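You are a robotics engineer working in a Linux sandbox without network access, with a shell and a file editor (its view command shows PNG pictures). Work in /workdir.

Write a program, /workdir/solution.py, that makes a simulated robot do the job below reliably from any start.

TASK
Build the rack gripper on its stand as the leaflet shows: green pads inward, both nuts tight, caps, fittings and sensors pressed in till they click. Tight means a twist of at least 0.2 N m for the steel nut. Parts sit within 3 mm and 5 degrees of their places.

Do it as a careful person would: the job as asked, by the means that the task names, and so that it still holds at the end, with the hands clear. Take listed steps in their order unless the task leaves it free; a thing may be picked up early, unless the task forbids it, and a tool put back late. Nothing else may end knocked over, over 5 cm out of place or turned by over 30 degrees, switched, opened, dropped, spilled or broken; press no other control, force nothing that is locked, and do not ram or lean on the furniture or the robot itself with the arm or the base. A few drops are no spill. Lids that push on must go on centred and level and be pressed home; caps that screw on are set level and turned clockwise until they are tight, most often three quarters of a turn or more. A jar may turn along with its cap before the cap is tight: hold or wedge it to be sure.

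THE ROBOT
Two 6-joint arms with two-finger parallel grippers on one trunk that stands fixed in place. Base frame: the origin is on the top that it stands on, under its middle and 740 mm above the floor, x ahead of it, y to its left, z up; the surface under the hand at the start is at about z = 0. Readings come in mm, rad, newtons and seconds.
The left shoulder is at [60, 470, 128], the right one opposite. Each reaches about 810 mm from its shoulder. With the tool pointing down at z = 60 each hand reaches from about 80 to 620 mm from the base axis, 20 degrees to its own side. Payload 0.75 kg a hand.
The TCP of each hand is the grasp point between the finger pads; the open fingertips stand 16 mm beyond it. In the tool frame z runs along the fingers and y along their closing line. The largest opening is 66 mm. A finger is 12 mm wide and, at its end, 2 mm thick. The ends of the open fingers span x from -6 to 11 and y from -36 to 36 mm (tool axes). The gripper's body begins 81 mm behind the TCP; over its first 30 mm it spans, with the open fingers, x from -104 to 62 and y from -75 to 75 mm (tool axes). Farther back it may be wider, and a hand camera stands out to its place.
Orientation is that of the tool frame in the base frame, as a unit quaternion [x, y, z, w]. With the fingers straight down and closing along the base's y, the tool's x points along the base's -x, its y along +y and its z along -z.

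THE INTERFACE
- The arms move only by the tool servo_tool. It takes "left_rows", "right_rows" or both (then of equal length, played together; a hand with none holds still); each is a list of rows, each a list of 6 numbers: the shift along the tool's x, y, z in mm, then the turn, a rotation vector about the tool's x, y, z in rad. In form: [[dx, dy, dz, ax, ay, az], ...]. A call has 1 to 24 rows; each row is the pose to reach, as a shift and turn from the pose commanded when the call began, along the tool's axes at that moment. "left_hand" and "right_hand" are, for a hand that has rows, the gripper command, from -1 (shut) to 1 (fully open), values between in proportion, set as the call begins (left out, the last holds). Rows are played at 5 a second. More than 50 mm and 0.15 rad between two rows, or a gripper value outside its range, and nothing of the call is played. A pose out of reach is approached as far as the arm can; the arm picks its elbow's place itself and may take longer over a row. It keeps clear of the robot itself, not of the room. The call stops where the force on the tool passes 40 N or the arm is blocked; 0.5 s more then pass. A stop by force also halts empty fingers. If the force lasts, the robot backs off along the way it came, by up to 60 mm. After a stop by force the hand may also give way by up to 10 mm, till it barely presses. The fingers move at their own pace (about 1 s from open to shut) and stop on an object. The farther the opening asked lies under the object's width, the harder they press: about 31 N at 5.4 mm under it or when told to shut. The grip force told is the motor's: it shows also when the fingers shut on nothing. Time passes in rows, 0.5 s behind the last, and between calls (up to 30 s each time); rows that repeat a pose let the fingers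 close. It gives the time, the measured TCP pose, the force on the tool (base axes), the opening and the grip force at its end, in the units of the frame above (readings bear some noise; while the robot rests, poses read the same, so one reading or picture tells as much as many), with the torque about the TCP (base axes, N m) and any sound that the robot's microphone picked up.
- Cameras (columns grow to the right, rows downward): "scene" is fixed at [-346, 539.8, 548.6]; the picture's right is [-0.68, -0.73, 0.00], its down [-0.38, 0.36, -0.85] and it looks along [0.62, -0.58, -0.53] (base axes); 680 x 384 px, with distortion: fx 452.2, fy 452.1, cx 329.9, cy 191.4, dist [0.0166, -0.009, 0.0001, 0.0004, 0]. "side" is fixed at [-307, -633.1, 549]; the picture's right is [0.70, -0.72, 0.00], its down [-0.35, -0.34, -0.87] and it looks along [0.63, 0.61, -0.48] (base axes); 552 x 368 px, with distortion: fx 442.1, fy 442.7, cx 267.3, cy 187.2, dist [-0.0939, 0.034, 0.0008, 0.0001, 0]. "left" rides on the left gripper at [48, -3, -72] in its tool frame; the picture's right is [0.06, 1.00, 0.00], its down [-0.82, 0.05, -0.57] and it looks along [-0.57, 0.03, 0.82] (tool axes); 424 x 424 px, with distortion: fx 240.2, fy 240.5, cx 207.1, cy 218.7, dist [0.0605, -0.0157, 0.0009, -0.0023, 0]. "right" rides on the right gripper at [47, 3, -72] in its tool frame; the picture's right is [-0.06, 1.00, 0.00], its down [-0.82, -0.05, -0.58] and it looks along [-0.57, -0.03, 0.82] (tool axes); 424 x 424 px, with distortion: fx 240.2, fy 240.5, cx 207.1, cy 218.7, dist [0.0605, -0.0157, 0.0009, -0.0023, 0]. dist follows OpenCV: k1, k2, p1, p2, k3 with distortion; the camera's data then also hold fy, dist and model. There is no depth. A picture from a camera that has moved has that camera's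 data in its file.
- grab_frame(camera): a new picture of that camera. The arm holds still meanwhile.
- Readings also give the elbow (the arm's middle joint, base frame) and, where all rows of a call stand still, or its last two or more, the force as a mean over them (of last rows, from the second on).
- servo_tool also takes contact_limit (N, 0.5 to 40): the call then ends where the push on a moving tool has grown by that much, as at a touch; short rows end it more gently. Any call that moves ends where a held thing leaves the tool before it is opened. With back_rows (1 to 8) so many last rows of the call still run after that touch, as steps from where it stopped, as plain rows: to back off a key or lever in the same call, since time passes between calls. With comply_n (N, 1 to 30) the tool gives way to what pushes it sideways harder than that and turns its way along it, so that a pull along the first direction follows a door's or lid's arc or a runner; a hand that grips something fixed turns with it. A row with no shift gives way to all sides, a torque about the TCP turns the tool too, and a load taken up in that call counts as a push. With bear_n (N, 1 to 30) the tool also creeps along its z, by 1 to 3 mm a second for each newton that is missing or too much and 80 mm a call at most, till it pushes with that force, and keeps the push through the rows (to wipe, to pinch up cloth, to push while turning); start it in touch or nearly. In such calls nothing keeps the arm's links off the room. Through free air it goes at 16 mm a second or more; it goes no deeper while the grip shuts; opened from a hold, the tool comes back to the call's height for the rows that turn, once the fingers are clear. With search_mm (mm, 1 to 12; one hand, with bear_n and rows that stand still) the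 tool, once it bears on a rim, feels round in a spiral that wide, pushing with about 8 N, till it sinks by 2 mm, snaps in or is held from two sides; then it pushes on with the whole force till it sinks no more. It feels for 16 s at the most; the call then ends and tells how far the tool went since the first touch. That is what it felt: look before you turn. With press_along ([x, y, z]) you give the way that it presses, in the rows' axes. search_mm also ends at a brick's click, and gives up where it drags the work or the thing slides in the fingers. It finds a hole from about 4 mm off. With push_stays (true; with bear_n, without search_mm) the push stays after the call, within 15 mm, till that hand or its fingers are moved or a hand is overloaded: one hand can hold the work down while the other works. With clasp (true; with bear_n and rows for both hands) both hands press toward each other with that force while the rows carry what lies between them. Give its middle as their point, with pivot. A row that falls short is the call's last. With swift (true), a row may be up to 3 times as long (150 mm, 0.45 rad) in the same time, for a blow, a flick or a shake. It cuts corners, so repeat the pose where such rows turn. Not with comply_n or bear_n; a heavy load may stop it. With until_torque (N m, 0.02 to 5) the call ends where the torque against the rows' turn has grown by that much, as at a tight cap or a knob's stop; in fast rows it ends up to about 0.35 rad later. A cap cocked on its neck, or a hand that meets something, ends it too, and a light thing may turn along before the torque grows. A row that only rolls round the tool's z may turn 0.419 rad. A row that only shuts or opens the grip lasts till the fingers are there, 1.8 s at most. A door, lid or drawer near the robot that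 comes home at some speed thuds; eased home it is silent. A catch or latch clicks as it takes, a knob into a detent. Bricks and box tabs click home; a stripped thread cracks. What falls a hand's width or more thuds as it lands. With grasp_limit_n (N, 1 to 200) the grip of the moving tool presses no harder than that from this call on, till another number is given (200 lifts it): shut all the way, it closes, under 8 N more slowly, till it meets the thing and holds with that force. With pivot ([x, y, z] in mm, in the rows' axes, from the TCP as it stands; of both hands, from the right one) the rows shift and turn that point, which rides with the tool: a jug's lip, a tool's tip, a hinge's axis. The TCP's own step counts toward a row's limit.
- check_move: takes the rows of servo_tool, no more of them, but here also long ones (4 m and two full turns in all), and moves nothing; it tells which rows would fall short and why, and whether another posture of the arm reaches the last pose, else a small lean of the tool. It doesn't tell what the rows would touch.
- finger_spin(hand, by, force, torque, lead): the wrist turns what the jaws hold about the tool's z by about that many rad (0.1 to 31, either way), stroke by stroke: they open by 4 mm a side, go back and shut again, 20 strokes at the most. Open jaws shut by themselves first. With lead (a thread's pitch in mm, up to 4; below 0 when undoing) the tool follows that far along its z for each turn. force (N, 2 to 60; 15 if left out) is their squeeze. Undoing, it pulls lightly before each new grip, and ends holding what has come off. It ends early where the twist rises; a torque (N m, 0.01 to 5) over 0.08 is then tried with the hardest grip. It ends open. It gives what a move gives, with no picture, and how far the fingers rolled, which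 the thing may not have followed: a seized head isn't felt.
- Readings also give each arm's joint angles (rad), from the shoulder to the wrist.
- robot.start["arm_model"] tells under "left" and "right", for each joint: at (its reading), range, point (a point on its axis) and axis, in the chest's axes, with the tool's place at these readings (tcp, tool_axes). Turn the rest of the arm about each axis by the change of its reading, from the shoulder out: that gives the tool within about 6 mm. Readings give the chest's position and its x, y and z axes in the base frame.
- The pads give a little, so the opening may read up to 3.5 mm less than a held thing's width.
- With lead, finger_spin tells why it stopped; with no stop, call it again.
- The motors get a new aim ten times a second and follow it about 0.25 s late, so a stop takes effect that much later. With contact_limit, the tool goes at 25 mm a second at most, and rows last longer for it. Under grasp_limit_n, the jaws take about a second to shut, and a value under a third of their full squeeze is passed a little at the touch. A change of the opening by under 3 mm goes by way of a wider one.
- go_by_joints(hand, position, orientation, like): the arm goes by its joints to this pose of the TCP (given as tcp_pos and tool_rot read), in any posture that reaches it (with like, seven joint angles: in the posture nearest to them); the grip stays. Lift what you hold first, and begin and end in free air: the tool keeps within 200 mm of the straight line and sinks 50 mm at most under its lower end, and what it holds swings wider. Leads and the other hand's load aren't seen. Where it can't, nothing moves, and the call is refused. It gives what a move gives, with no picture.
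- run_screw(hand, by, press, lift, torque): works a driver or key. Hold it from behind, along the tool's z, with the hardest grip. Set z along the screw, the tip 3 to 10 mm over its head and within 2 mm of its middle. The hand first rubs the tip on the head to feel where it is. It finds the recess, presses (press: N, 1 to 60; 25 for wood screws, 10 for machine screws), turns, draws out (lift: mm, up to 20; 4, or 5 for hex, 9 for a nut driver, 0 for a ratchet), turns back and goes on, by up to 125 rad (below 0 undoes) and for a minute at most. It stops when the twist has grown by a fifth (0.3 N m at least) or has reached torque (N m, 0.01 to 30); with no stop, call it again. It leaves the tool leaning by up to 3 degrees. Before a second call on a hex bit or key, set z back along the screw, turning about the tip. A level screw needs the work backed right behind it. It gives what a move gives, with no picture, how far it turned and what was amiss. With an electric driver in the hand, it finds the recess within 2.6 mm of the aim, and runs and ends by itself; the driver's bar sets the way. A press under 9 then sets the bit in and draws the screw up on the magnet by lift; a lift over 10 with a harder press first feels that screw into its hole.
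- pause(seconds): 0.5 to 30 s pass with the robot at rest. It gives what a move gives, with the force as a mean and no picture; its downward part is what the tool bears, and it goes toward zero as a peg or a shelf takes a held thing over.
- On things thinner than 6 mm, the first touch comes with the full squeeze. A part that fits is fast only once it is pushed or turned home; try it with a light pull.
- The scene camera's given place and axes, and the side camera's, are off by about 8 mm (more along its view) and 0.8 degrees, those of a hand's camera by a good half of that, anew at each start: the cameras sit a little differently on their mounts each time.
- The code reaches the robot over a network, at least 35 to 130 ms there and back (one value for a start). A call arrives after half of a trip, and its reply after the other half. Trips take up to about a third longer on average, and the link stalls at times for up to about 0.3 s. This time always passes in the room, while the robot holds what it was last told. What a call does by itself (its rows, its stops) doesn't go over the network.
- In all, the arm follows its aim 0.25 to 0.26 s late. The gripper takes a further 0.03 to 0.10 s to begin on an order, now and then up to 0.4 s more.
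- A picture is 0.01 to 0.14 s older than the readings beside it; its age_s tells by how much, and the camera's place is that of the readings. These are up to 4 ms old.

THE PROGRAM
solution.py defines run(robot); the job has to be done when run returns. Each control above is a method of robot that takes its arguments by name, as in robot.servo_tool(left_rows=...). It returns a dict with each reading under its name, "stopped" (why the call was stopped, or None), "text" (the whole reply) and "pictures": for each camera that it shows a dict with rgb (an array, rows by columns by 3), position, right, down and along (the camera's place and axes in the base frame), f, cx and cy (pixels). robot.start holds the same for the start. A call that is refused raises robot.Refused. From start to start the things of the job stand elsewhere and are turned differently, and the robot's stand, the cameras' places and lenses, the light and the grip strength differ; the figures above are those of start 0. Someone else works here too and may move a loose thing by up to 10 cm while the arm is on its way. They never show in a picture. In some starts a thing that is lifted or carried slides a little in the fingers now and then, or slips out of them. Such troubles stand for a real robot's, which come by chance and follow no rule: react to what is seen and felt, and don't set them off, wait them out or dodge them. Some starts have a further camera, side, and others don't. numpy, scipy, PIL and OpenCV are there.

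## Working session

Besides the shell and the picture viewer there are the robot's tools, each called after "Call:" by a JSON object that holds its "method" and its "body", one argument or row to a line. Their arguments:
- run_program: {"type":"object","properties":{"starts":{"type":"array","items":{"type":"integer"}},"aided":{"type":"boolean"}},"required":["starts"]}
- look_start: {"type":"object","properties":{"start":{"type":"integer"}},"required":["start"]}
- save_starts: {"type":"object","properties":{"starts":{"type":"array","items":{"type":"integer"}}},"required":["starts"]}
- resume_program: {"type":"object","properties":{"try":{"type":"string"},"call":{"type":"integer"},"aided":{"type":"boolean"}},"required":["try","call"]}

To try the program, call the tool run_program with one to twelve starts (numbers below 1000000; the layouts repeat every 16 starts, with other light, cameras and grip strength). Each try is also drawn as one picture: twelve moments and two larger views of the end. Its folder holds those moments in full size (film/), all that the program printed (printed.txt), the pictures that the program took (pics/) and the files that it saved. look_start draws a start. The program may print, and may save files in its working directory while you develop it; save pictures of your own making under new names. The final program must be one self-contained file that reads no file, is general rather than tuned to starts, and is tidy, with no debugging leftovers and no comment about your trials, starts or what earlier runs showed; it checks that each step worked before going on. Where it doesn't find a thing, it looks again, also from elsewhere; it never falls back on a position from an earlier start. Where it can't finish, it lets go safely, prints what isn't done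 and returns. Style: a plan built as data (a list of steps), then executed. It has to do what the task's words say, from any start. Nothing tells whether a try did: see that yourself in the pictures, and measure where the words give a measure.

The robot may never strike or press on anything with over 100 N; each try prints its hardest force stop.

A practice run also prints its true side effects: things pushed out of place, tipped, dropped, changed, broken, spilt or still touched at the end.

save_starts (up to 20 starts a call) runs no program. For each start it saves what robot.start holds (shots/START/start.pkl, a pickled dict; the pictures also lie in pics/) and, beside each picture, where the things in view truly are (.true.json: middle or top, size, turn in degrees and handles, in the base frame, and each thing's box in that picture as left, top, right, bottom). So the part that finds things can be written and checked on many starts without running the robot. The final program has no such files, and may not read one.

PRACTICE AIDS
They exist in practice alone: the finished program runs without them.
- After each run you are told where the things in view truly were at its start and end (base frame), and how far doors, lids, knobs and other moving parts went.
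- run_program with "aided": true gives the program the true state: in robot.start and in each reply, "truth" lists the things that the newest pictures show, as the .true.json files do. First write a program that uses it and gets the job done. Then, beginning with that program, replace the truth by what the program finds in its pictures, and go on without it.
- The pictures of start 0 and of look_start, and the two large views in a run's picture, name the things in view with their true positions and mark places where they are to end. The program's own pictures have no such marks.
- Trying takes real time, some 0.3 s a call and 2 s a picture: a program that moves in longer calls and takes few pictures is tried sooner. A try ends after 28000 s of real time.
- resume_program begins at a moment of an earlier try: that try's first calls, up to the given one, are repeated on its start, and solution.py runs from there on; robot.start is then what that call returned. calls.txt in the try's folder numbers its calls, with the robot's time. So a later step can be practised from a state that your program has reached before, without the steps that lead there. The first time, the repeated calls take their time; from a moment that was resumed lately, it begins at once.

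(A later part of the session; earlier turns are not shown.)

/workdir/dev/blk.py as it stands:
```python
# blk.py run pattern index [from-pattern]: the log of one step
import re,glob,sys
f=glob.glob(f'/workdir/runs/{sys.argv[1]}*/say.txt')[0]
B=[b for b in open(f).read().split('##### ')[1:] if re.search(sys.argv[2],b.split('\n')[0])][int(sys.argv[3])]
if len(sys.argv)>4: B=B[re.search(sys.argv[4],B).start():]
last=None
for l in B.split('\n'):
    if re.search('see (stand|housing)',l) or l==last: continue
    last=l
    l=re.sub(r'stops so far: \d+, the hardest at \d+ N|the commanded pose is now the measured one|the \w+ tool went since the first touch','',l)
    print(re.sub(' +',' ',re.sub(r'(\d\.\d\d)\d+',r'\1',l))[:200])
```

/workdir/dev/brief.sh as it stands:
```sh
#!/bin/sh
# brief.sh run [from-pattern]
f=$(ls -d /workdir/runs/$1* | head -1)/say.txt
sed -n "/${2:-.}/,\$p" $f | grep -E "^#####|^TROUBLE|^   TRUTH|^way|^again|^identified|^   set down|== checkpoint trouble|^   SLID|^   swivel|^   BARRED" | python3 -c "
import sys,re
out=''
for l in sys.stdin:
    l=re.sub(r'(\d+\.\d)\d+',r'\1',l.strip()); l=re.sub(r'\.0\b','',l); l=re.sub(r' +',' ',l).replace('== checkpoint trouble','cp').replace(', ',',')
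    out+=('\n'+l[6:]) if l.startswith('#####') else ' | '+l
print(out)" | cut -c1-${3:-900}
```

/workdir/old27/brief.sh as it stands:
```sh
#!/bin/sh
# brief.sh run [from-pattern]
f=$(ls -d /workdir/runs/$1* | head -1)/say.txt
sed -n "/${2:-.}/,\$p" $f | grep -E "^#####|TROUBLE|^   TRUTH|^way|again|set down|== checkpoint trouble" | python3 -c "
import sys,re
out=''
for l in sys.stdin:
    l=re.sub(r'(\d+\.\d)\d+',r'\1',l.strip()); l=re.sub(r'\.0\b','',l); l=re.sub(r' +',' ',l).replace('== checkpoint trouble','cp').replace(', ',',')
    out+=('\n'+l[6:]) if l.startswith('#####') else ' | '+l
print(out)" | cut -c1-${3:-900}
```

Call:
{"method": "run_program", "body": {
  "starts": [149,150,151,152,153,154],
  "aided": true
}}

```text
start 149: the program ran to its end; ended at 2364 s after 1779 calls; force stops 0; side effects: none; picture: runs/032_start149/film.png
truly, at the start (base frame, mm): wrist plate middle [438.0, 96.0, 5.0], turned -94.0 degrees; gripper housing middle [259.0, 330.0, 9.0], turned -78.0 degrees; brass pinion middle [165.0, -51.0, 11.0], turned -13.0 degrees; gripper cover middle [420.0, 228.0, 4.0], turned -134.0 degrees; toothed jaw middle [110.0, -76.0, 21.0], turned 90.0 degrees; gripper finger middle [542.0, -176.0, 40.0], turned -73.0 degrees; toothed jaw middle [488.0, -334.0, 21.0], turned 147.0 degrees; gripper finger middle [377.0, -386.0, 40.0], turned 94.0 degrees; steel nut middle [146.0, -288.0, 8.0], turned 109.0 degrees; finger cap middle [234.0, -111.0, 8.0], turned 95.0 degrees; air fitting middle [290.0, -120.0, 14.0], turned -34.0 degrees; jaw sensor middle [411.0, -240.0, 20.0], turned -11.0 degrees; steel nut middle [620.0, -187.0, 8.0], turned -159.0 degrees; finger cap middle [256.0, -316.0, 8.0], turned -123.0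 degrees; air fitting middle [181.0, 43.0, 14.0], turned -50.0 degrees; jaw sensor middle [306.0, -255.0, 20.0], turned -12.0 degrees
truly, at the end (base frame, mm): wrist plate middle [315.0, 40.0, 39.0], turned 90.0 degrees; gripper housing middle [315.0, 40.0, 53.0], turned -90.0 degrees; brass pinion middle [315.0, 40.0, 62.0], turned -105.0 degrees; gripper cover middle [315.0, 40.0, 66.0], turned -90.0 degrees; toothed jaw middle [315.0, 63.0, 72.0], turned 90.0 degrees; gripper finger middle [314.0, -30.0, 113.0], turned -90.0 degrees; toothed jaw middle [314.0, 15.0, 72.0], turned -90.0 degrees; gripper finger middle [315.0, 108.0, 113.0], turned 91.0 degrees; steel nut middle [315.0, 68.0, 78.0], turned -5.0 degrees; finger cap middle [315.0, 100.0, 92.0], turned 45.0 degrees; air fitting middle [273.0, -30.0, 62.0], turned -49.0 degrees; jaw sensor middle [357.0, -31.0, 66.0], turned 151.0 degrees; steel nut middle [315.0, 12.0, 78.0], turned 144.0 degrees; finger cap middle [314.0, -21.0, 92.0], turned -32.0 degrees; air fitting middle [274.0, 110.0, 62.0], turned 42.0 degrees; jaw sensor middle [358.0, 109.0, 66.0], turned 73.0 degrees
mount: left jaw: the jaw has slid too far in the fingers
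start on its stud: left nut: the nut is not where it was
start on its stud: left nut: the nut is not where it was
start on its stud: left nut: the nut is not where it was
plug in: left cap: the cap has slid too far in the fingers
plug in: left cap: the cap has slid too far in the fingers
The gripper is built.

start 150: the program ran to its end; ended at 3726 s after 2545 calls; force stops 3, the hardest at 52 N; side effects: none; picture: runs/032_start150/film.png
truly, at the start (base frame, mm): wrist plate middle [374.0, 110.0, 5.0], turned 91.0 degrees; gripper housing middle [37.0, 307.0, 9.0], turned 98.0 degrees; brass pinion middle [166.0, 9.0, 11.0], turned 96.0 degrees; gripper cover middle [289.0, 364.0, 4.0], turned -80.0 degrees; toothed jaw middle [336.0, -311.0, 21.0], turned 90.0 degrees; gripper finger middle [234.0, -267.0, 40.0], turned 86.0 degrees; toothed jaw middle [231.0, -146.0, 21.0], turned -99.0 degrees; gripper finger middle [229.0, -387.0, 40.0], turned 89.0 degrees; steel nut middle [134.0, -344.0, 8.0], turned 87.0 degrees; finger cap middle [368.0, -53.0, 8.0], turned -115.0 degrees; air fitting middle [363.0, 22.0, 14.0], turned -160.0 degrees; jaw sensor middle [453.0, -253.0, 20.0], turned 19.0 degrees; steel nut middle [123.0, -229.0, 8.0], turned 98.0 degrees; finger cap middle [406.0, -195.0, 8.0], turned 123.0 degrees; air fitting middle [67.0, 39.0, 14.0], turned -126.0 degrees; jaw sensor middle [568.0, -257.0, 20.0], turned 83.0 degrees
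truly, at the end (base frame, mm): wrist plate middle [265.0, 39.0, 39.0], turned 90.0 degrees; gripper housing middle [264.0, 38.0, 53.0], turned -90.0 degrees; brass pinion middle [264.0, 39.0, 62.0], turned 19.0 degrees; gripper cover middle [264.0, 39.0, 66.0], turned 90.0 degrees; toothed jaw middle [265.0, 63.0, 72.0], turned 90.0 degrees; gripper finger middle [263.0, -29.0, 113.0], turned -90.0 degrees; toothed jaw middle [263.0, 16.0, 72.0], turned -90.0 degrees; gripper finger middle [265.0, 107.0, 113.0], turned 91.0 degrees; steel nut middle [264.0, 11.0, 78.0], turned 81.0 degrees; finger cap middle [265.0, 99.0, 92.0], turned 129.0 degrees; air fitting middle [222.0, 109.0, 62.0], turned -43.0 degrees; jaw sensor middle [306.0, 108.0, 66.0], turned -30.0 degrees; steel nut middle [264.0, 67.0, 78.0], turned -7.0 degrees; finger cap middle [263.0, -20.0, 92.0], turned 127.0 degrees; air fitting middle [222.0, -31.0, 62.0], turned -45.0 degrees; jaw sensor middle [306.0, -32.0, 66.0], turned -111.0 degrees
mount: wrist plate: the wrist plate slipped out of the hand
start on its stud: right nut: the nut is not seen in the fingers
mount: left finger: the finger has slid too far in the fingers
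mount: left finger: the finger is not where it was
mount: left finger: the finger is not where it was
mount: left finger: the finger is not where it was
mount: right finger: no way was found to carry the finger
mount: right finger: the finger is not where it was
plug in: left cap: the cap has slid too far in the fingers
plug in: left cap: the cap has slid too far in the fingers
plug in: left cap: the cap has slid too far in the fingers
plug in: right fitting: the fitting has slid too far in the fingers
plug in: left sensor: the sensor is not where it was
plug in: left sensor: the sensor is not where it was
plug in: left sensor: the sensor is not where it was
plug in: left sensor: the sensor is not where it was
The gripper is built.

start 151: the program ran to its end; ended at 1967 s after 1444 calls; force stops 2, the hardest at 40 N; side effects: none; picture: runs/032_start151/film.png
truly, at the start (base frame, mm): wrist plate middle [378.0, 239.0, 5.0], turned -170.0 degrees; gripper housing middle [233.0, 186.0, 9.0], turned 91.0 degrees; brass pinion middle [270.0, -156.0, 11.0], turned -77.0 degrees; gripper cover middle [398.0, 318.0, 4.0], turned 174.0 degrees; toothed jaw middle [570.0, -263.0, 21.0], turned 159.0 degrees; gripper finger middle [343.0, -179.0, 40.0], turned -94.0 degrees; toothed jaw middle [263.0, -391.0, 21.0], turned 111.0 degrees; gripper finger middle [458.0, -431.0, 40.0], turned -101.0 degrees; steel nut middle [299.0, -278.0, 8.0], turned -49.0 degrees; finger cap middle [676.0, -279.0, 8.0], turned 55.0 degrees; air fitting middle [495.0, -36.0, 14.0], turned -79.0 degrees; jaw sensor middle [139.0, -208.0, 20.0], turned 87.0 degrees; steel nut middle [506.0, -342.0, 8.0], turned -73.0 degrees; finger cap middle [261.0, -218.0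, 8.0], turned -9.0 degrees; air fitting middle [396.0, -393.0, 14.0], turned 176.0 degrees; jaw sensor middle [477.0, -129.0, 20.0], turned 71.0 degrees
truly, at the end (base frame, mm): wrist plate middle [365.0, -9.0, 39.0], turned 90.0 degrees; gripper housing middle [365.0, -10.0, 53.0], turned -90.0 degrees; brass pinion middle [366.0, -11.0, 62.0], turned 15.0 degrees; gripper cover middle [365.0, -10.0, 66.0], turned 90.0 degrees; toothed jaw middle [365.0, -33.0, 72.0], turned -90.0 degrees; gripper finger middle [365.0, -78.0, 113.0], turned -90.0 degrees; toothed jaw middle [365.0, 15.0, 72.0], turned 90.0 degrees; gripper finger middle [365.0, 60.0, 113.0], turned 90.0 degrees; steel nut middle [365.0, -38.0, 78.0], turned -3.0 degrees; finger cap middle [365.0, -69.0, 92.0], turned -63.0 degrees; air fitting middle [323.0, -80.0, 62.0], turned -121.0 degrees; jaw sensor middle [407.0, -80.0, 66.0], turned -107.0 degrees; steel nut middle [365.0, 18.0, 78.0], turned -101.0 degrees; finger cap middle [365.0, 51.0, 92.0], turned -82.0 degrees; air fitting middle [323.0, 60.0, 62.0], turned 104.0 degrees; jaw sensor middle [407.0, 60.0, 66.0], turned 102.0 degrees
start on its stud: left nut: the nut has slid too far in the fingers
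start on its stud: left nut: the nut is not where it was
The gripper is built.

start 152: the program ran to its end; ended at 3465 s after 2550 calls; force stops 0; side effects: none; picture: runs/032_start152/film.png
truly, at the start (base frame, mm): wrist plate middle [405.0, 176.0, 5.0], turned -119.0 degrees; gripper housing middle [169.0, 254.0, 9.0], turned -35.0 degrees; brass pinion middle [337.0, -251.0, 11.0], turned 167.0 degrees; gripper cover middle [490.0, 299.0, 4.0], turned -9.0 degrees; toothed jaw middle [180.0, 27.0, 21.0], turned 90.0 degrees; gripper finger middle [168.0, -112.0, 40.0], turned -169.0 degrees; toothed jaw middle [395.0, -456.0, 21.0], turned 39.0 degrees; gripper finger middle [511.0, -489.0, 40.0], turned 167.0 degrees; steel nut middle [267.0, -233.0, 8.0], turned 8.0 degrees; finger cap middle [516.0, 66.0, 8.0], turned -155.0 degrees; air fitting middle [116.0, -213.0, 14.0], turned -28.0 degrees; jaw sensor middle [606.0, -319.0, 20.0], turned 46.0 degrees; steel nut middle [168.0, -330.0, 8.0], turned -57.0 degrees; finger cap middle [672.0, -325.0, 8.0], turned -60.0 degrees; air fitting middle [477.0, 62.0, 14.0], turned 61.0 degrees; jaw sensor middle [530.0, -299.0, 20.0], turned -93.0 degrees
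truly, at the end (base frame, mm): wrist plate middle [364.0, -11.0, 39.0], turned 90.0 degrees; gripper housing middle [364.0, -12.0, 53.0], turned -92.0 degrees; brass pinion middle [364.0, -11.0, 62.0], turned -110.0 degrees; gripper cover middle [364.0, -11.0, 66.0], turned -91.0 degrees; toothed jaw middle [364.0, 15.0, 72.0], turned 89.0 degrees; gripper finger middle [365.0, 60.0, 113.0], turned 89.0 degrees; toothed jaw middle [364.0, -35.0, 72.0], turned -91.0 degrees; gripper finger middle [363.0, -80.0, 113.0], turned -90.0 degrees; steel nut middle [364.0, -39.0, 78.0], turned 69.0 degrees; finger cap middle [365.0, 52.0, 92.0], turned 105.0 degrees; air fitting middle [116.0, -213.0, 14.0], turned -28.0 degrees; jaw sensor middle [606.0, -319.0, 20.0], turned 46.0 degrees; steel nut middle [364.0, 17.0, 78.0], turned -1.0 degrees; finger cap middle [705.0, -273.0, 8.0], turned -60.0 degrees; air fitting middle [477.0, 62.0, 14.0], turned 61.0 degrees; jaw sensor middle [530.0, -299.0, 20.0], turned -93.0 degrees
plug in: left cap: the cap is not where it was
plug in: left cap: the cap has slid too far in the fingers
plug in: right cap: no cap was found
plug in: right cap: no cap was found
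plug in: right cap: no cap was found
plug in: right cap: no cap was found
plug in: right cap: no cap was found
plug in: right cap: no cap was found
Not done: plug in: right cap, press home: right cap, centre: left jaw, centre: right jaw,

start 153: the program ran to its end; ended at 2078 s after 1567 calls; force stops 0; side effects: none; picture: runs/032_start153/film.png
truly, at the start (base frame, mm): wrist plate middle [359.0, 252.0, 5.0], turned -77.0 degrees; gripper housing middle [122.0, 249.0, 9.0], turned -46.0 degrees; brass pinion middle [311.0, -101.0, 11.0], turned 108.0 degrees; gripper cover middle [392.0, 368.0, 4.0], turned 92.0 degrees; toothed jaw middle [233.0, -372.0, 21.0], turned 104.0 degrees; gripper finger middle [190.0, -84.0, 40.0], turned 113.0 degrees; toothed jaw middle [107.0, -221.0, 21.0], turned 38.0 degrees; gripper finger middle [407.0, -360.0, 40.0], turned 71.0 degrees; steel nut middle [267.0, -116.0, 8.0], turned 50.0 degrees; finger cap middle [200.0, -282.0, 8.0], turned -26.0 degrees; air fitting middle [436.0, -103.0, 14.0], turned 157.0 degrees; jaw sensor middle [428.0, -203.0, 20.0], turned 23.0 degrees; steel nut middle [162.0, -380.0, 8.0], turned -152.0 degrees; finger cap middle [276.0, 186.0, 8.0], turned 94.0 degrees; air fitting middle [412.0, 86.0, 14.0], turned 175.0 degrees; jaw sensor middle [365.0, -291.0, 20.0], turned -11.0 degrees
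truly, at the end (base frame, mm): wrist plate middle [315.0, 40.0, 39.0], turned 90.0 degrees; gripper housing middle [315.0, 40.0, 53.0], turned -90.0 degrees; brass pinion middle [315.0, 41.0, 62.0], turned -161.0 degrees; gripper cover middle [314.0, 41.0, 66.0], turned 90.0 degrees; toothed jaw middle [315.0, 65.0, 72.0], turned 90.0 degrees; gripper finger middle [315.0, 110.0, 113.0], turned 90.0 degrees; toothed jaw middle [315.0, 16.0, 72.0], turned -90.0 degrees; gripper finger middle [316.0, -29.0, 113.0], turned -89.0 degrees; steel nut middle [315.0, 68.0, 78.0], turned -62.0 degrees; finger cap middle [315.0, -20.0, 92.0], turned 35.0 degrees; air fitting middle [273.0, -30.0, 62.0], turned 157.0 degrees; jaw sensor middle [358.0, 110.0, 66.0], turned 111.0 degrees; steel nut middle [315.0, 12.0, 78.0], turned -151.0 degrees; finger cap middle [315.0, 102.0, 92.0], turned 41.0 degrees; air fitting middle [274.0, 110.0, 62.0], turned -20.0 degrees; jaw sensor middle [357.0, -30.0, 66.0], turned 150.0 degrees
mount: housing: the housing is not where it was
plug in: left cap: the cap has slid too far in the fingers
The gripper is built.

start 154: the program ran to its end; ended at 1679 s after 1226 calls; force stops 0; side effects: none; picture: runs/032_start154/film.png
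truly, at the start (base frame, mm): wrist plate middle [230.0, 243.0, 5.0], turned 137.0 degrees; gripper housing middle [35.0, 160.0, 9.0], turned 152.0 degrees; brass pinion middle [481.0, -213.0, 11.0], turned 26.0 degrees; gripper cover middle [272.0, 391.0, 4.0], turned 148.0 degrees; toothed jaw middle [-13.0, -99.0, 21.0], turned 169.0 degrees; gripper finger middle [233.0, -150.0, 40.0], turned 9.0 degrees; toothed jaw middle [320.0, -416.0, 21.0], turned -172.0 degrees; gripper finger middle [135.0, -203.0, 40.0], turned -102.0 degrees; steel nut middle [456.0, -264.0, 8.0], turned -43.0 degrees; finger cap middle [366.0, 10.0, 8.0], turned 95.0 degrees; air fitting middle [414.0, -199.0, 14.0], turned 6.0 degrees; jaw sensor middle [358.0, 110.0, 20.0], turned -69.0 degrees; steel nut middle [43.0, -281.0, 8.0], turned -1.0 degrees; finger cap middle [459.0, -310.0, 8.0], turned 133.0 degrees; air fitting middle [98.0, -140.0, 14.0], turned -3.0 degrees; jaw sensor middle [314.0, -275.0, 20.0], turned 144.0 degrees
truly, at the end (base frame, mm): wrist plate middle [265.0, 41.0, 39.0], turned 90.0 degrees; gripper housing middle [265.0, 40.0, 53.0], turned -89.0 degrees; brass pinion middle [265.0, 41.0, 62.0], turned 19.0 degrees; gripper cover middle [265.0, 40.0, 66.0], turned 90.0 degrees; toothed jaw middle [266.0, 20.0, 72.0], turned -89.0 degrees; gripper finger middle [264.0, 110.0, 113.0], turned 91.0 degrees; toothed jaw middle [265.0, 65.0, 72.0], turned 91.0 degrees; gripper finger middle [267.0, -25.0, 113.0], turned -87.0 degrees; steel nut middle [265.0, 12.0, 78.0], turned 77.0 degrees; finger cap middle [264.0, 102.0, 92.0], turned -38.0 degrees; air fitting middle [414.0, -199.0, 14.0], turned 6.0 degrees; jaw sensor middle [358.0, 110.0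, 20.0], turned -69.0 degrees; steel nut middle [265.0, 68.0, 78.0], turned -111.0 degrees; finger cap middle [267.0, -16.0, 92.0], turned 61.0 degrees; air fitting middle [98.0, -140.0, 14.0], turned -3.0 degrees; jaw sensor middle [314.0, -275.0, 20.0], turned 144.0 degrees
plug in: right cap: the cap has slid too far in the fingers
centre: right jaw: no way was found to take hold of the right jaw
centre: right jaw: no way was found to take hold of the right jaw
centre: right jaw: no way was found to take hold of the right jaw
centre: right jaw: no way was found to take hold of the right jaw
centre: right jaw: no way was found to take hold of the right jaw
centre: right jaw: no way was found to take hold of the right jaw
Not done: centre: right jaw, plug in: left fitting, press home: left fitting, plug in: rig
```

```bash
cd /workdir/dev; for s in 149 150; do echo "== $s"; ./brief.sh 032_start$s . 1900 | grep -E "TROUBLE|SLID|again|swivel"; done
```

```text
== 149
mount: left jaw | way False left 6.9 lean 9.9 yaw -45 [106.1 -74.3 -0] [130. -60. 0.] [] | set down True | TRUTH [([133,-61,21],46,0),([488,-334,21],147,0)] | way True left 2.2 lean 8.5e-07 yaw -90.6 [129.5 -60.4 -0. ] [313.3 62.6 53.4] [] | SLID [ 1.3 0.1 5.8 -0.2 -0.9 -0] | TROUBLE the jaw has slid too far in the fingers | TRUTH [([134,-60,48],46,1),([488,-334,21],147,0)] | cp call 393 time 513.3
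start on its stud: left nut | way False right 6.5 lean 0 yaw 0 [ 138. -288. 0.] [150. -40. 0.] [] | set down True | TRUTH [([151,-42,8],109,0),([620,-187,8],-159,0)] | way True left 2.5 lean 0 yaw -90.7 [149.7 -39.6 -0] [313.6 68. 70] [] | TROUBLE the nut is not where it was | TRUTH [([115,-80,8],110,0),([620,-187,8],-159,0)] | cp call 639 time 796.5
start on its stud: left nut | again nut 1 [114. -78. 13.5] 90 126 | identified nut [111.8 -72.1 5.8] 0.4 -0
start on its stud: left nut | way True left 2.5 lean 0 yaw -90.7 [111.8 -72.2 -2.1] [313.4 67.6 70] [] | TROUBLE the nut is not where it was | TRUTH [([115,-80,8],110,0),([620,-187,8],-159,0)] | cp call 686 time 861.6
start on its stud: left nut | again nut 1 [110. -82. 13.5] 90 102 | identified nut [111.8 -72.5 6] 0.3 0
start on its stud: left nut | way True left 2.5 lean 0 yaw -90.7 [111.8 -72.5 -1.9] [313.3 67.4 70] [] | TROUBLE the nut is not where it was | TRUTH [([115,-80,8],110,0),([620,-187,8],-159,0)] | cp call 732 time 923.1
start on its stud: left nut | again nut 1 [110. -78. 13.5] 90 0 | identified nut [110.8 -76.2 5.2] 0.5 0
start on its stud: left nut | way True left 2.5 lean 0 yaw -90.7 [110.8 -76.3 -2.7] [313 67.5 70] [] | swivel 0 0.6 132 [ 0. 0.3 -3.2 0.1 0.9 -0] | TRUTH [([-29,0,84],16,0)]
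start on its stud: right nut | way False right 14.6 lean 29.9 yaw 75 [ 616. -190. 0.] [170. -40. 0.] [] | set down True | TRUTH [([315,68,78],-5,0),([174,-40,8],21,0)] | way True left 2.6 lean 8.5e-07 yaw -60.7 [170. -38.9 -0] [312.1 11.2 70] [] | swivel 0 0.6 124 [ 0.9 0.1 -5.1 0.1 0.3 -0] | TRUTH [([-29,0,78],-5,0),([27,0,84],165,0)]
plug in: left cap | way True left 6.5 lean 19.9 yaw 89.9 [ 230. -110. 0.] [313.5 99.9 84.1] [] | swivel 0.2 0.5 153 [16.7 -1.5 3.1 0.2 57.3 -0.2] | SLID [-15 -1.3 -6.4 -0.5 56.4 0.3 ] | TROUBLE the cap has slid too far in the fingers | TRUTH [([316,83,139],-128,33),([256,-316,8],-123,0)] | cp call 1374 time 1843.7
plug in: left cap | swivel 0 0.5 82 [ -2.9 1.6 -11.9 -0.7 -78.1 0.7] | SLID [ -3.1 1.3 15.1 1.3 -90 0] | TROUBLE the cap has slid too far in the fingers | TRUTH [([127,57,48],145,1),([256,-316,8],-123,0)] | cp call 1380 time 1852.9
== 150
mount: wrist plate | way True left 3.2 lean 0 yaw -90.1 [370. 110. 0.] [262.4 40.9 34. ] [] | TROUBLE the wrist plate slipped out of the hand | TRUTH [([363,105,12],112,14)] | cp call 188 time 253
mount: wrist plate | again wrist plate 0.8 [362. 106. 5.] 8.5e-07 108 | identified wrist plate [359.1 104.2 11.9] 13.8 -67.6
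mount: housing | way True left 2.7 lean 0 yaw 89.7 [ 30. 306. 0.] [261.3 39.7 44] [] | swivel 0.1 0.6 687 [ 0.6 0 0.3 0 -14.9 0] | SLID [ 0.2 -0 0 0 15.1 -0] | swivel 0 0.5 798 [ -0.1 0. 1 -0.1 -42.2 -0] | SLID [ 0 -0 -1.1 -0.1 57.4 0] | SLID [ 0 -0 -1.2 -0.1 55.8 -0] | TRUTH [([0,0,53],-90,0)]
mount: left jaw | way True right 5.2 lean 19.9 yaw 90 [ 334. -315. 0.] [261.5 62.7 53.3] [] | swivel 0.2 0.4 225 [-0.6 -0 -1.3 -0.5 6.1 -0] | SLID [ 1.2 -0.1 2.6 0.4 6.8 0.4] | SLID [ 1.3 -0.1 2.6 0.4 6.8 0.4] | SLID [ 1.3 -0.1 2.5 0.4 6.8 0.4] | SLID [ 1.3 -0.1 2.6 0.3 6.8 0.4] | TRUTH [([-21,0,73],90,0)]
mount: cover | way True left 2.2 lean 0 yaw -90.1 [286. 362. 0.] [261 39.1 61.9] [] | swivel 0.1 0.6 189 [ 0.2 -0 6.7 0 -0.1 -0.1] | SLID [-0.3 -0 -5.8 0 0.2 0] | SLID [-0.3 -0 -5.8 0.1 0.2 0] | TRUTH [([-1,-1,66],90,0)]
start on its stud: left nut | way False right 6.5 lean 0 yaw 0 [ 118. -228. 0.] [130. -40. 0.] [] | set down True | TRUTH [([134,-344,8],87,0),([133,-40,8],99,0)] | way True left 2.5 lean 0 yaw -90.2 [129.7 -40.4 -0] [261.1 67.2 69.9] [] | swivel 0 0.5 131 [-2 0 -4.7 -0 -1.8 -0] | TRUTH [([-28,0,84],15,0)]
start on its stud: right nut | way True right 4 lean 0 yaw 89.7 [ 130. -344. 0.] [260.9 11.2 70] [] | swivel 0.2 0.2 161 [ -9.6 -0 -10.4 -0.2 47.2 0.1] | swivel 0.2 0.2 165 [-11.2 0.1 -8.5 -0.3 47.2 0.1] | TROUBLE the nut is not seen in the fingers | TRUTH [([264,12,133],117,1),([265,68,78],-7,0)] | cp call 793 time 1045.3
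start on its stud: right nut | way True right 2.3 lean 0 yaw 89.8 [129.3 -39.6 -0] [261.1 11 70] [] | swivel 0.2 0.3 172 [-13.1 0.7 -12.3 -0.1 45.7 -0] | swivel 0.2 0.3 172 [-12.4 0.7 -12.7 -0.1 45.8 -0] | swivel 0 0.5 130 [ 0.6 0 -5.5 0 0.9 -0] | TRUTH [([28,0,84],106,0),([-28,0,78],-7,0)]
mount: left finger | BARRED right [ 221.8 -394.9 19.9] right hand would fall short: row 21 (row 21: the arm would meet the robot's body; short by 3 mm and 0 rad; no clear posture reaches the last pose he last pose from here; it does with the tool turned by [-0.2,0,0] rad about the base axes) | BARRED right [ 221.8 -394.9 19.9] right hand would fall short: row 21 (row 21: the arm would meet the robot's body; short by 3 mm and 0 rad; no clear posture reaches the last pose he last pose from here; it does with the tool turned by [-0.2,0,0] rad about the base axes) | BARRED right [ 221.8 -394.9 19.9] right hand would fall short: row 22 (row 22: the arm would meet the robot's body; short by 5 mm and 0 rad; no clear posture reaches the last pose he last pose from here; it does with the tool turned by [-0.2,0,0] rad about the base axes) | BARRED right [ 221.8 -394.9 19.9] right hand would fall short: row 22 (row 22: the arm would meet the robot's body; short by 5 mm and 0 rad; no clear posture reaches the last pose he last pose from here; it does with the tool turned by [-0.2,0,0] rad about the base axes) | way True right 9 lean 19.9 yaw 89.6 [ 230.7 -267 0. ] [261.6 107.5 74.9] [] | swivel 0.1 0.5 237 [ 0.4 -0 -2.8 0 16.5 0.2] | SLID [-1.3 -0 3.2 -0 17.8 -0.2] | TROUBLE the finger has slid too far in the fingers | TRUTH [([265,121,144],90,15),([229,-387,40],89,0)] | cp call 1022 time 1382.6
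mount: left finger | set down False | TRUTH [([122,-57,21],70,90),([229,-387,40],89,0)] | TROUBLE the finger is not where it was | TRUTH [([122,-57,21],70,90),([229,-387,40],89,0)] | cp call 1040 time 1403.5
mount: left finger | again finger 0.7 [ 286. -186. 9.6] 109.2 -90 | identified finger [ 304.9 -175 19.4] 91.3 121.5
mount: left finger | BARRED right [ 221.8 -394.9 19.9] right hand would fall short: row 18,19 (row 18: the arm would meet the robot's body; short by 5 mm and 0 rad; no clear posture reaches the last p last pose from here; it does with the tool turned by [-0.1,0.2,0] rad about the base axes) | BARRED right [ 221.8 -394.9 19.9] right hand would fall short: row 18,19 (row 18: the arm would meet the robot's body; short by 5 mm and 0 rad; no clear posture reaches the last p last pose from here; it does with the tool turned by [-0.1,0.2,0] rad about the base axes) | BARRED right [ 221.8 -394.9 19.9] right hand would fall short: row 19,20 (row 19: the arm would meet the robot's body; short by 5 mm and 0 rad; no clear posture reaches the last p last pose from here; it does with the tool turned by [-0.1,0.2,0] rad about the base axes) | BARRED right [ 221.8 -394.9 19.9] right hand would fall short: row 19,20 (row 19: the arm would meet the robot's body; short by 5 mm and 0 rad; no clear posture reaches the last p last pose from here; it does with the tool turned by [-0.1,0.2,0] rad about the base axes) | way False right 9.4 lean 0 yaw 0 [ 223.4 -387.1 0. ] [110. -80. 0.] [] | set down False | TRUTH [([122,-49,21],68,90),([165,-61,28],31,79)] | TROUBLE the finger is not where it was | TRUTH [([122,-49,21],68,90),([165,-61,28],31,79)] | cp call 1121 time 1523.8
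mount: left finger | again finger 0.7 [134. -70. 20.5] 90 -162 | identified finger [161.4 -59.9 27.5] 79.6 31.1
mount: left finger | way False right 29.3 lean 80 yaw -45 [128.2 -80.1 20.4] [ 82 -72 20.5 ] [] | SLID [-0 0 -0 0.1 -4.2 0.1] | set down False | TRUTH [([145,-63,21],89,90),([119,-121,21],-49,90)] | TROUBLE the finger is not where it was | TRUTH [([145,-63,21],89,90),([119,-121,21],-49,90)] | cp call 1202 time 1641.3
mount: left finger | again finger 0.6 [ 114. -118. 9.6] 109.2 119.9 | identified finger [ 115.3 -119.7 21.8] 90.1 -58.4
mount: right finger | TROUBLE no way was found to carry the finger | TRUTH [([145,-63,21],89,90),([263,111,113],91,0)] | cp call 1327 time 1823
mount: right finger | again finger 0.5 [ 439.3 -175.8 39.5 ] 0 162 | again finger 0.5 [252.8 -70.6 39.5 ] 1.7e-06 -138 | again finger 0.5 [293.2 -95 39.5 ] 0 96 | again finger 0.5 [ 500.3 -180.8 39.5 ] 0 -23.9
mount: right finger | again finger 0.5 [142. -50. 20.5] 90 96 | identified finger [141.2 -62 20.4] 90 91 | way False left 27.7 lean 60 yaw -44.9 [ 142 -101.5 20.5] [130. 80. 0.] [] | set down False | TRUTH [([131,79,40],-45,0),([263,111,113],91,0)] | TROUBLE the finger is not where it was | TRUTH [([131,79,40],-45,0),([263,111,113],91,0)] | cp call 1620 time 2342.1
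mount: right finger | again finger 0.8 [130.1 80.3 39.5 ] 0 -54 | identified finger [129.5 79.1 39.6] 0.4 -45
plug in: left cap | way True left 6.6 lean 19.9 yaw 90.1 [365.6 -51.3 -0.1] [261.4 102.3 83] [] | swivel 0.2 0.4 116 [ 4.6 0.5 1 -0.4 49.3 0.4] | SLID [-3.7 0.7 -0.2 0.9 48.3 -0.4] | TROUBLE the cap has slid too far in the fingers | TRUTH [([263,100,119],68,18),([406,-195,8],123,0)] | cp call 1744 time 2521.5
plug in: left cap | swivel 0 0.5 77 [ -4.8 -0.4 -1.9 0.1 -55.2 -0.1] | SLID [ 3.9 -0.4 6.5 -0.1 -55.1 0.8] | TROUBLE the cap has slid too far in the fingers | TRUTH [([129,87,45],112,20),([406,-195,8],123,0)] | cp call 1751 time 2537.2
plug in: left cap | way True left 7 lean 20 yaw 90.1 [131.1 2.2 -0] [261.4 101.7 84.5] [] | SLID [-3.3 0 4.7 0.4 -8.4 0] | TROUBLE the cap has slid too far in the fingers | TRUTH [([265,97,115],98,9),([406,-195,8],123,0)] | cp call 1818 time 2649.8
plug in: right fitting | way True right 13.4 lean 20 yaw -135.4 [64.4 38.2 0.1] [218.6 -31.5 49.4] [] | SLID [ 0.6 -0 1 -1.1 -5.7 -0] | SLID [ 0.6 -0 1 -1.5 -6. -0] | SLID [ 0.7 -0.1 0.9 -1.8 -6 -0] | SLID [ 0.7 -0.1 0.9 -2 -6 -0] | SLID [ 0.7 -0.1 0.9 -2 -6 -0] | SLID [ 0.4 -0.5 9 -2.4 -9.6 -0.1] | TROUBLE the fitting has slid too far in the fingers | TRUTH [([222,109,62],-43,0),([222,-32,115],60,3)] | cp call 2146 time 3122
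plug in: left sensor | way True right 8.8 lean 29.9 yaw -75.4 [ 448.2 -255 0] [303.6 107.6 47.4] [] | TROUBLE the sensor is not where it was | TRUTH [([452,-253,20],19,0),([568,-257,20],83,0)] | cp call 2229 time 3254.1
plug in: left sensor | again sensor 0.9 [ 447.9 -254. 19.8] 0 0 | identified sensor [ 448.2 -255.2 19.4] 0.5 0
plug in: left sensor | way True right 8.7 lean 30 yaw -75.3 [ 448.4 -255.2 -0.3] [303.5 107.7 47.4] [] | TROUBLE the sensor is not where it was | TRUTH [([451,-254,20],30,0),([568,-257,20],83,0)] | cp call 2283 time 3340.7
plug in: left sensor | again sensor 0.9 [ 445.9 -254. 19.8] 0 0 | identified sensor [ 446.3 -255.5 19.2] 0.5 0
plug in: left sensor | way True right 8.7 lean 30 yaw -75.3 [ 446.4 -255.5 -0.5] [303.4 107.9 47.4] [] | TROUBLE the sensor is not where it was | TRUTH [([451,-254,20],30,0),([568,-257,20],83,0)] | cp call 2337 time 3430.7
plug in: left sensor | again sensor 0.9 [ 445.9 -254. 19.8] 0 0 | identified sensor [ 446.5 -255.6 19.2] 0.4 -0
plug in: left sensor | way True right 8.7 lean 30 yaw -75.3 [ 446.6 -255.6 -0.6] [303.4 107.9 47.5 ] [] | TROUBLE the sensor is not where it was | TRUTH [([450,-255,20],30,0),([568,-257,20],83,0)] | cp call 2391 time 3519.8
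plug in: left sensor | again sensor 0.9 [ 445.9 -256. 19.8] 0 0 | identified sensor [ 446.1 -255.8 19] 0.5 0
```

```bash
cd /workdir/runs; for d in 030_start14[0-6] 031* 032*; do echo $d $(stat -c %y $(ls -tr $d/cp_* | head -1) | cut -c12-19) $(stat -c %y $d/say.txt | cut -c12-19) $(stat -c %y $d/film.png | cut -c12-19) $(grep -c . $d/calls.txt) $(ls $d/pics | grep -c png); done; cd ../dev; for s in 151 152 153 154; do echo "== $s"; ./brief.sh 032_start$s . 2500 | sed 's/BARRED[^|]*|//g' | grep -E "TROUBLE|SLID|again|swivel" | cut -c1-700; done
```

```text
030_start140 06:25:07 07:14:39 00:00:00 1369 239
030_start141 06:25:39 07:32:31 00:00:00 2016 392
030_start142 06:25:33 07:08:21 00:00:00 1563 325
030_start143 06:27:48 07:11:46 00:00:00 1299 236
030_start144 06:25:05 07:32:56 00:00:00 2184 424
030_start145 06:25:06 07:32:44 00:00:00 2113 403
030_start146 06:25:07 07:20:33 00:00:00 1518 273
031_start147 08:16:04 08:33:06 00:00:00 662 139
031_start148 08:15:53 08:48:43 00:00:00 1105 225
032_start149 09:35:18 10:32:29 00:00:00 1779 329
032_start150 09:35:17 11:09:07 00:00:00 2545 477
032_start151 09:35:27 10:25:07 00:00:00 1444 264
032_start152 09:35:17 10:51:47 00:00:00 2550 496
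032_start153 09:35:36 10:26:37 00:00:00 1567 284
032_start154 09:35:35 10:17:08 00:00:00 1226 227
== 151
start on its stud: left nut | way False right 7.2 lean 0 yaw 0 [ 512. -334. 0.] [150. 0. 0.] [] | set down True | TRUTH [([299,-278,8],-49,0),([149,-3,8],-75,0)] | way True left 3.2 lean 0 yaw 75.9 [150.1 0.4 -0] [364.8 24.7 70] [] | swivel 0.1 0.7 108 [ 1.5 -0.4 -2.2 -0.1 -25.3 0] | SLID [ -0.8 -0.2 6.3 0.2 -25.7 0] | TROUBLE the nut has slid too far in the fingers | TRUTH [([299,-278,8],-49,0),([366,17,123],-1,30)] | cp call 649 time 818.7
start on its stud: left nut | way True left 5.9 lean 4.5e-06 yaw 75.8 [153.5 -9.2 2.7] [364.1 26.5 70] [] | TROUBLE the nut is not where it was | TRUTH [([299,-278,8],-49,0),([153,-11,8],-142,0)] | cp call 674 time 848
start on its stud: left nut | again nut 1 [150. -6. 13.5] 90 54 | identified nut [153.3 -7.5 5.4] 0.1 0
start on its stud: left nut | way True left 3 lean 5.2e-06 yaw 75.8 [153.2 -7.5 -2.5] [364.2 26.4 70] [] | swivel 0 0.6 130 [-1 -0.1 -2.1 -0.1 -3. 0] | TRUTH [([-28,0,84],-61,0)]
== 152
mount: housing | way True left 3.2 lean 10 yaw 89.6 [170. 254. 0.] [359.8 -11.9 43.9] [] | swivel 0.2 0.7 656 [ 0 0 -0.1 -0.2 -3.3 -0.2 ] | TRUTH [([0,0,53],-90,0)]
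start on its stud: left nut | way False right 7.7 lean 0 yaw 0 [ 160. -332. 0.] [170. 40. 0.] [] | set down True | TRUTH [([267,-233,8],8,0),([175,42,8],-57,0)] | way True left 3.7 lean 0 yaw 74.6 [170.1 40.7 -0] [359.8 15.3 69.9] [] | swivel 0 0.6 129 [-2.7 -0.2 -5.5 -0 -3.7 0] | TRUTH [([-28,-0.5,84],22,0)]
start on its stud: right nut | way True right 2.5 lean 0 yaw 89.5 [ 260. -236. 0.] [359.6 -40.5 70] [] | swivel 0 0.5 130 [ 0.8 -0.1 -5.1 0 0.4 0] | TRUTH [([28,0.5,84],101,0),([-28,-0.5,78],0,0)]
mount: left finger | way True right 7.2 lean 19.9 yaw 89.4 [ 163 -114.7 0. ] [360.3 54.5 74.8] [] | SLID [-1.2 -0 -5.3 -0.9 6 0.1] | SLID [-1.3 -0 -5.4 -1 6.2 0.1] | SLID [-1.3 -0 -5.4 -1 6.3 0.1] | SLID [-1.4 -0 -5.4 -1 6.4 0.1] | SLID [-1.4 -0 -5.4 -1 6.5 0.1] | SLID [-1.4 -0 -5.4 -1 6.5 0.1] | SLID [-4.2 -0 -0.6 -1.6 8.6 -0.4] | SLID [-4.3 -0 -0.6 -1.6 8.6 -0.4] | SLID [-4.3 -0 -0.6 -1.6 8.7 -0.5 ] | SLID [-4.3 -0 -0.6 -1.6 8.7 -0.5] | SLID [-4.3 -0 -0.6 -1.6 8.6 -0.5 ] | SLID [-4.3 -0 -0.6 -1.6 8.6 -0.5 ] | SLID [-4 -0 -0.1 -1.2 14.4 -0.4 ] | SLID [-4.2 -0 -0 -1.2 14.6 -0.5] | SLID [-4.2 -0 0 -1.2 14.7 -0.6] | SLID [-4.2 -0 0 -1.2 14.7 -0.6] | SLID [-4.2 -0 0 -1.2 14.7 -0.6] | SLID [-4.3
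plug in: left cap | way True right 7.1 lean 25 yaw 88.8 [ 662. -332. 0.] [361.1 51.1 83.8 ] [] | TROUBLE the cap is not where it was | TRUTH [([516,66,8],-155,0),([705,-273,8],-60,0)] | cp call 1082 time 1503.8
plug in: left cap | again cap 1 [ 702. -278. 8.1] 90 -168 | again cap 1 [ 702. -278. 8.1] 90 -168 | again cap 0.1 [403.3 -74 22.4] 0 89.3 | again cap 0.1 [313.3 -73 22.4] 0 89.3
plug in: left cap | way True left 12.1 lean 19.9 yaw 73.5 [510. 62. 0.] [361.4 50.3 83.6] [] | swivel 0 0.5 84 [-2.8 0 0.3 0.1 -4.7 -0] | SLID [ 3.5 0.1 3.1 0 -5.5 0] | SLID [ 3.3 0.1 3.4 0 -5.7 0] | TROUBLE the cap has slid too far in the fingers | TRUTH [([367,48,118],-93,36),([705,-273,8],-60,0)] | cp call 1198 time 1677
plug in: right cap | again cap 0.1 [357.4 -73.3 70.5] 0 89.2 | again cap 0.1 [403.9 46 22.4] 0 89.2 | again cap 0.1 [313.9 47.2 22.4] 0 89.2 | again cap 0.1 [359 46.6 70.4] 0 89.2 | TROUBLE no cap was found | TRUTH [([365,52,92],105,0),([705,-273,8],-60,0)] | cp call 1487 time 2073.8
plug in: right cap | again cap 0.1 [402.2 -73.8 22.5] 0 89.3 | again cap 0.1 [312.2 -72.8 22.5] 0 89.3 | again cap 0.1 [357.3 -73.3 70.5] 0 89.3 | again cap 0.1 [403.6 46.1 22.4] 0 89.3 | TROUBLE no cap was found | TRUTH [([365,52,92],105,0),([705,-273,8],-60,0)] | cp call 1692 time 2340
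plug in: right cap | again cap 0.1 [313.8 46.9 22.5] 0 89.3 | again cap 0.1 [358.8 46.4 70.5] 0 89.3 | again cap 0.3 [ 698. -278. 8.1] 90 -168 | again cap 0.1 [402.4 -74 22.5] 0 89.3 | TROUBLE no cap was found | TRUTH [([365,52,92],105,0),([705,-273,8],-60,0)] | cp call 1909 time 2628.5
plug in: right cap | again cap 0.1 [312.5 -73.1 22.6] 0 89.3 | again cap 0.1 [357.5 -73.5 70.5] 0 89.3 | again cap 0.1 [403.8 45.8 22.5] 0 89.3 | again cap 0.1 [313.8 46.8 22.5] 0 89.3 | TROUBLE no cap was found | TRUTH [([365,52,92],105,0),([705,-273,8],-60,0)] | cp call 2119 time 2899.1
plug in: right cap | again cap 0.1 [358.9 46.2 70.5] 0 89.3 | again cap 0.4 [ 698. -278. 8.1] 90 180 | again cap 0.1 [402.5 -74.2 22.6 ] 0 89.3 | again cap 0.1 [312.5 -73.2 22.6] 0 89.3 | TROUBLE no cap was found | TRUTH [([365,52,92],105,0),([705,-273,8],-60,0)] | cp call 2336 time 3187.6
plug in: right cap | again cap 0.1 [357.6 -73.7 70.6] 0 89.3 | again cap 0.1 [404 45.7 22.5] 0 89.3 | again cap 0.1 [314 46.7 22.6] 0 89.3 | again cap 0.1 [359 46.2 70.6 ] 0 89.3 | TROUBLE no cap was found | TRUTH [([365,52,92],105,0),([705,-273,8],-60,0)] | cp call 2548 time 3456.4
== 153
mount: housing | way True left 2 lean 0 yaw -90.3 [122. 250. 0.] [311.6 38.6 43.9] [] | TROUBLE the housing is not where it was | TRUTH [([147,182,9],-45,0)] | cp call 232 time 303.8
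mount: housing | again housing 0.7 [150. 182. 9.] 0 -48 | identified housing [144.5 180.6 10.2 ] 0.1 -45.6
plug in: left cap | way True left 6.6 lean 19.9 yaw 89.1 [274. 184. 0.] [313.3 98.8 84.5] [] | SLID [ 0.2 0 1.8 0.6 -11.3 0] | TROUBLE the cap has slid too far in the fingers | TRUTH [([200,-282,8],-26,0),([315,86,138],-170,10)] | cp call 1121 time 1511.9
== 154
plug in: right cap | way True right 8.9 lean 19.9 yaw -86.6 [ 460.3 -314.2 -0] [265.1 -23 83.7] [] | SLID [-1.3 -0 2.8 0.1 -6.8 0] | TROUBLE the cap has slid too far in the fingers | TRUTH [([264,102,92],-38,0),([260,-19,142],1,3)] | cp call 1108 time 1528.3
centre: right jaw | TRUTH [([20,-0.3,72],-89,0),([-25,0.4,72],91,0)] | TROUBLE no way was found to take hold of the right jaw | TRUTH [([266,20,72],-89,0),([265,65,72],91,0)] | cp call 1219 time 1672.1
centre: right jaw | TROUBLE no way was found to take hold of the right jaw | TRUTH [([266,20,72],-89,0),([265,65,72],91,0)] | cp call 1220 time 1672.1
centre: right jaw | TROUBLE no way was found to take hold of the right jaw | TRUTH [([266,20,72],-89,0),([265,65,72],91,0)] | cp call 1221 time 1672.1
centre: right jaw | TROUBLE no way was found to take hold of the right jaw | TRUTH [([266,20,72],-89,0),([265,65,72],91,0)] | cp call 1222 time 1672.1
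centre: right jaw | TROUBLE no way was found to take hold of the right jaw | TRUTH [([266,20,72],-89,0),([265,65,72],91,0)] | cp call 1223 time 1672.1
centre: right jaw | TROUBLE no way was found to take hold of the right jaw | TRUTH [([266,20,72],-89,0),([265,65,72],91,0)] | cp call 1224 time 1672.1
```

```bash
cd /workdir/dev; for s in 149 153; do python3 blk.py 032_start$s "plug in: left cap" 0 "way True" | grep -v "see finger\|see jaw" | cut -c1-170 | tail -n 22; done;  python3 blk.py 032_start154 "plug in: right cap" 0 "way True" | grep -v "see finger\|see jaw" | cut -c1-170 | tail -n 16
```

```text
 1361 l rows 4 pad [313.7 100.3 110.1] lag [-1 6 5 0 -2 0] F [-3.6 4.8 0.4] w 15.2 
align miss [0.52 3.54 0.72]
 1362 l rows 2 pad [314.9 100.5 107.5] lag [-1 4 5 -1 -4 1] F [-1.2 0.3 3.4] w 15.2 
 1363 l rows 2 pad [314.5 101.1 106. ] lag [-1 1 5 7 -4 3] F [ 1.6 -0.5 4.9] w 15.2 
 1364 l rows 2 pad [312.3 99.9 101.7] lag [ 0 2 7 -3 -2 2] F [-1.3 1.3 3.1] w 15.2 
 1365 l rows 2 pad [313.4 99.6 101.3] lag [-4 3 -4 -4 8 1] F [ 1.6 -5.3 11.7] w 15.2 
 1366 l rows 2 pad [314.1 99.9 100.8] lag [-4 -1 -7 -3 9 4] F [ 2.7 -7.7 14.8] w 15.2 
lowered to 5.8 [0.86 5.78 0.49]
 1367 l rows 3 {'bear_n': 8, 'search_mm': 3} pad [314.8 96.1 95.1] lag [0 0 0 0 0 0] F [-5.9 9.2 -3.4] w 14.7 : [0.5, -3.6, -6.0] | stopped in row 3 (left hand): it sank 
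push at 0.1 [4.86 0.06 1.17]
 1369 l rows 4 pad [315. 94.8 118.7] lag [ 1 44 11 -3 -6 -3] F [ 5.7 -8.7 -2.4] w 14.7 
 1371 l rows 10 pad [314.9 87.7 137.1] lag [ 0 41 -17 3 14 4] F [ 7.1 -13.5 3.9] w 14.7 
 1373 see cap held 0.27 n87 [0.1 0.1 0.3] [ 0. -0.1 -0. ]
 swivel 0.26 0.55 153 [16.72 -1.57 3.12 0.24 57.39 -0.26]
 1373 see cap held 0.57 n152 [ 0.3 -0.1 -0. ] [-0.1 0.1 0. ]
 1373 see cap held wide 0.57 n152 [ 0.7 -0.1 -0. ] [-0.2 0.1 0. ]
 1373 see cap held wide 0.57 n152 [ 0.9 -0.1 -0. ] [-0.2 0.1 0. ]
 SLID [-15.06 -1.38 -6.47 -0.57 56.44 0.3 ]
TROUBLE the cap has slid too far in the fingers
 TRUTH [([316.0, 83.0, 139.0], -128.0, 33), ([256.0, -316.0, 8.0], -123.0, 0)]
== checkpoint trouble call 1374 time 1843.7

 1106 see cap held wide 0.59 n87 [ 0. 0.1 -0. ] [ 0.2 0.3 -0. ]
 1107 l rows 2 pad [313.6 99.3 118.7] lag [-1 48 -3 1 3 -2] F [ 6.6 -12.6 -0.1] w 15.0 
 1108 l rows 4 pad [313.7 98.2 116.8] lag [ 3 6 -3 -8 3 -3] F [ 2.6 -3.8 5.1] w 15.0 
 1109 l rows 2 pad [314.2 98. 110.2] lag [ 4 7 -8 -9 5 -1] F [ 1.6 -3.4 4.2] w 15.0 
 1110 l rows 2 pad [313.5 98.6 104.3] lag [ 2 14 -9 -5 5 -1] F [ 0.2 -1. 2.7] w 15.0 
align miss [0.01 2.74 0.35]
 1111 l rows 2 pad [313.5 98.8 102.2] lag [ 3 14 -13 -5 10 1] F [ 2.8 -4.6 6.3] w 15.0 
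 1112 l rows 2 pad [313.7 98.8 101.6] lag [ 2 10 -14 3 14 -1] F [ 8.5 -13.6 16.4] w 15.0 
 1113 l rows 2 pad [313.9 98.6 101.6] lag [ 2 8 -21 6 20 0] F [ 7.1 -13. 18. ] w 15.0 
lowered to 6.0 [0.53 6.03 0.4 ]
 1114 l rows 3 {'bear_n': 8, 'search_mm': 3} pad [311.3 104.5 93. ] lag [0 0 0 0 0 0] F [ 0.2 -0.4 3.1] w 14.8 : [-2.8, 6.3, -8.5] | stopped in row 3 (left hand): it sank
push at -2.6 [6.08 2.62 1.19]
 1116 l rows 4 pad [310.9 105.5 117. ] lag [-1 44 18 -1 -8 0] F [-0.5 1.6 -7.7] w 14.8 
 1118 l rows 13 pad [312.3 86.4 138.7] lag [-1 12 1 -3 -1 -1] F [ 4.4 -7.9 5.5] w 14.8 
 1120 see cap held 0.37 n83 [ 1. -0.1 0.2] [ 0. -0.2 0. ]
 1120 see cap held wide 0.43 n86 [ 2.1 0.1 -0.7] [ 0. -0.7 0. ]
 1120 see cap held wide 0.58 n78 [2. 0. 0.5] [ 0.3 -10.5 0.1]
 SLID [ 0.27 0.03 1.8 0.64 -11.33 0.04]
TROUBLE the cap has slid too far in the fingers
 TRUTH [([200.0, -282.0, 8.0], -26.0, 0), ([315.0, 86.0, 138.0], -170.0, 10)]
== checkpoint trouble call 1121 time 1511.9

pick miss [0.93 0.33 0.53]
 1098 see cap 0.57 n162 [0. 0.5 0.8] [ 0.2 -0.1 -0.1]
 1099 r rows 6 open 0 pad [ 461.5 -313.3 8.7] lag [-5 -2 12 5 -4 -4] F [1.3 0.6 8.9] w 15.0 
 1100 r rows 8 pad [ 461.7 -313.8 38.6] lag [-5 34 17 0 2 1] F [ 1.6 1.7 -8.3] w 15.0 
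 1102 see cap held 0.71 n91 [ 0.2 -0.2 0.3] [ 0.2 -0.7 0. ]
 1102 see cap held wide 0.71 n91 [ 0.2 -0.2 0.4] [ 0.3 -0.7 0. ]
 1102 see cap held wide 0.72 n90 [ 0.3 -0.2 0.4] [ 0.3 -0.8 0. ]
 1105 r rows 32 pad [261.2 -25.2 143.3] lag [ -4 -11 23 1 -7 -3] F [2.1 2.8 5.8] w 15.0 
 1107 see cap held 0.53 n89 [0.3 0.1 0.3] [-0.1 -0.2 -0. ]
 1107 see cap held wide 0.54 n89 [0.2 0.1 0.3] [-0.2 -0.4 -0. ]
 1107 see cap held wide 0.65 n86 [0.2 0.1 1. ] [-0.1 -6.4 0. ]
 SLID [-1.38 -0.08 2.82 0.1 -6.88 0.01]
TROUBLE the cap has slid too far in the fingers
 TRUTH [([264.0, 102.0, 92.0], -38.0, 0), ([260.0, -19.0, 142.0], 1.0, 3)]
== checkpoint trouble call 1108 time 1528.3
```

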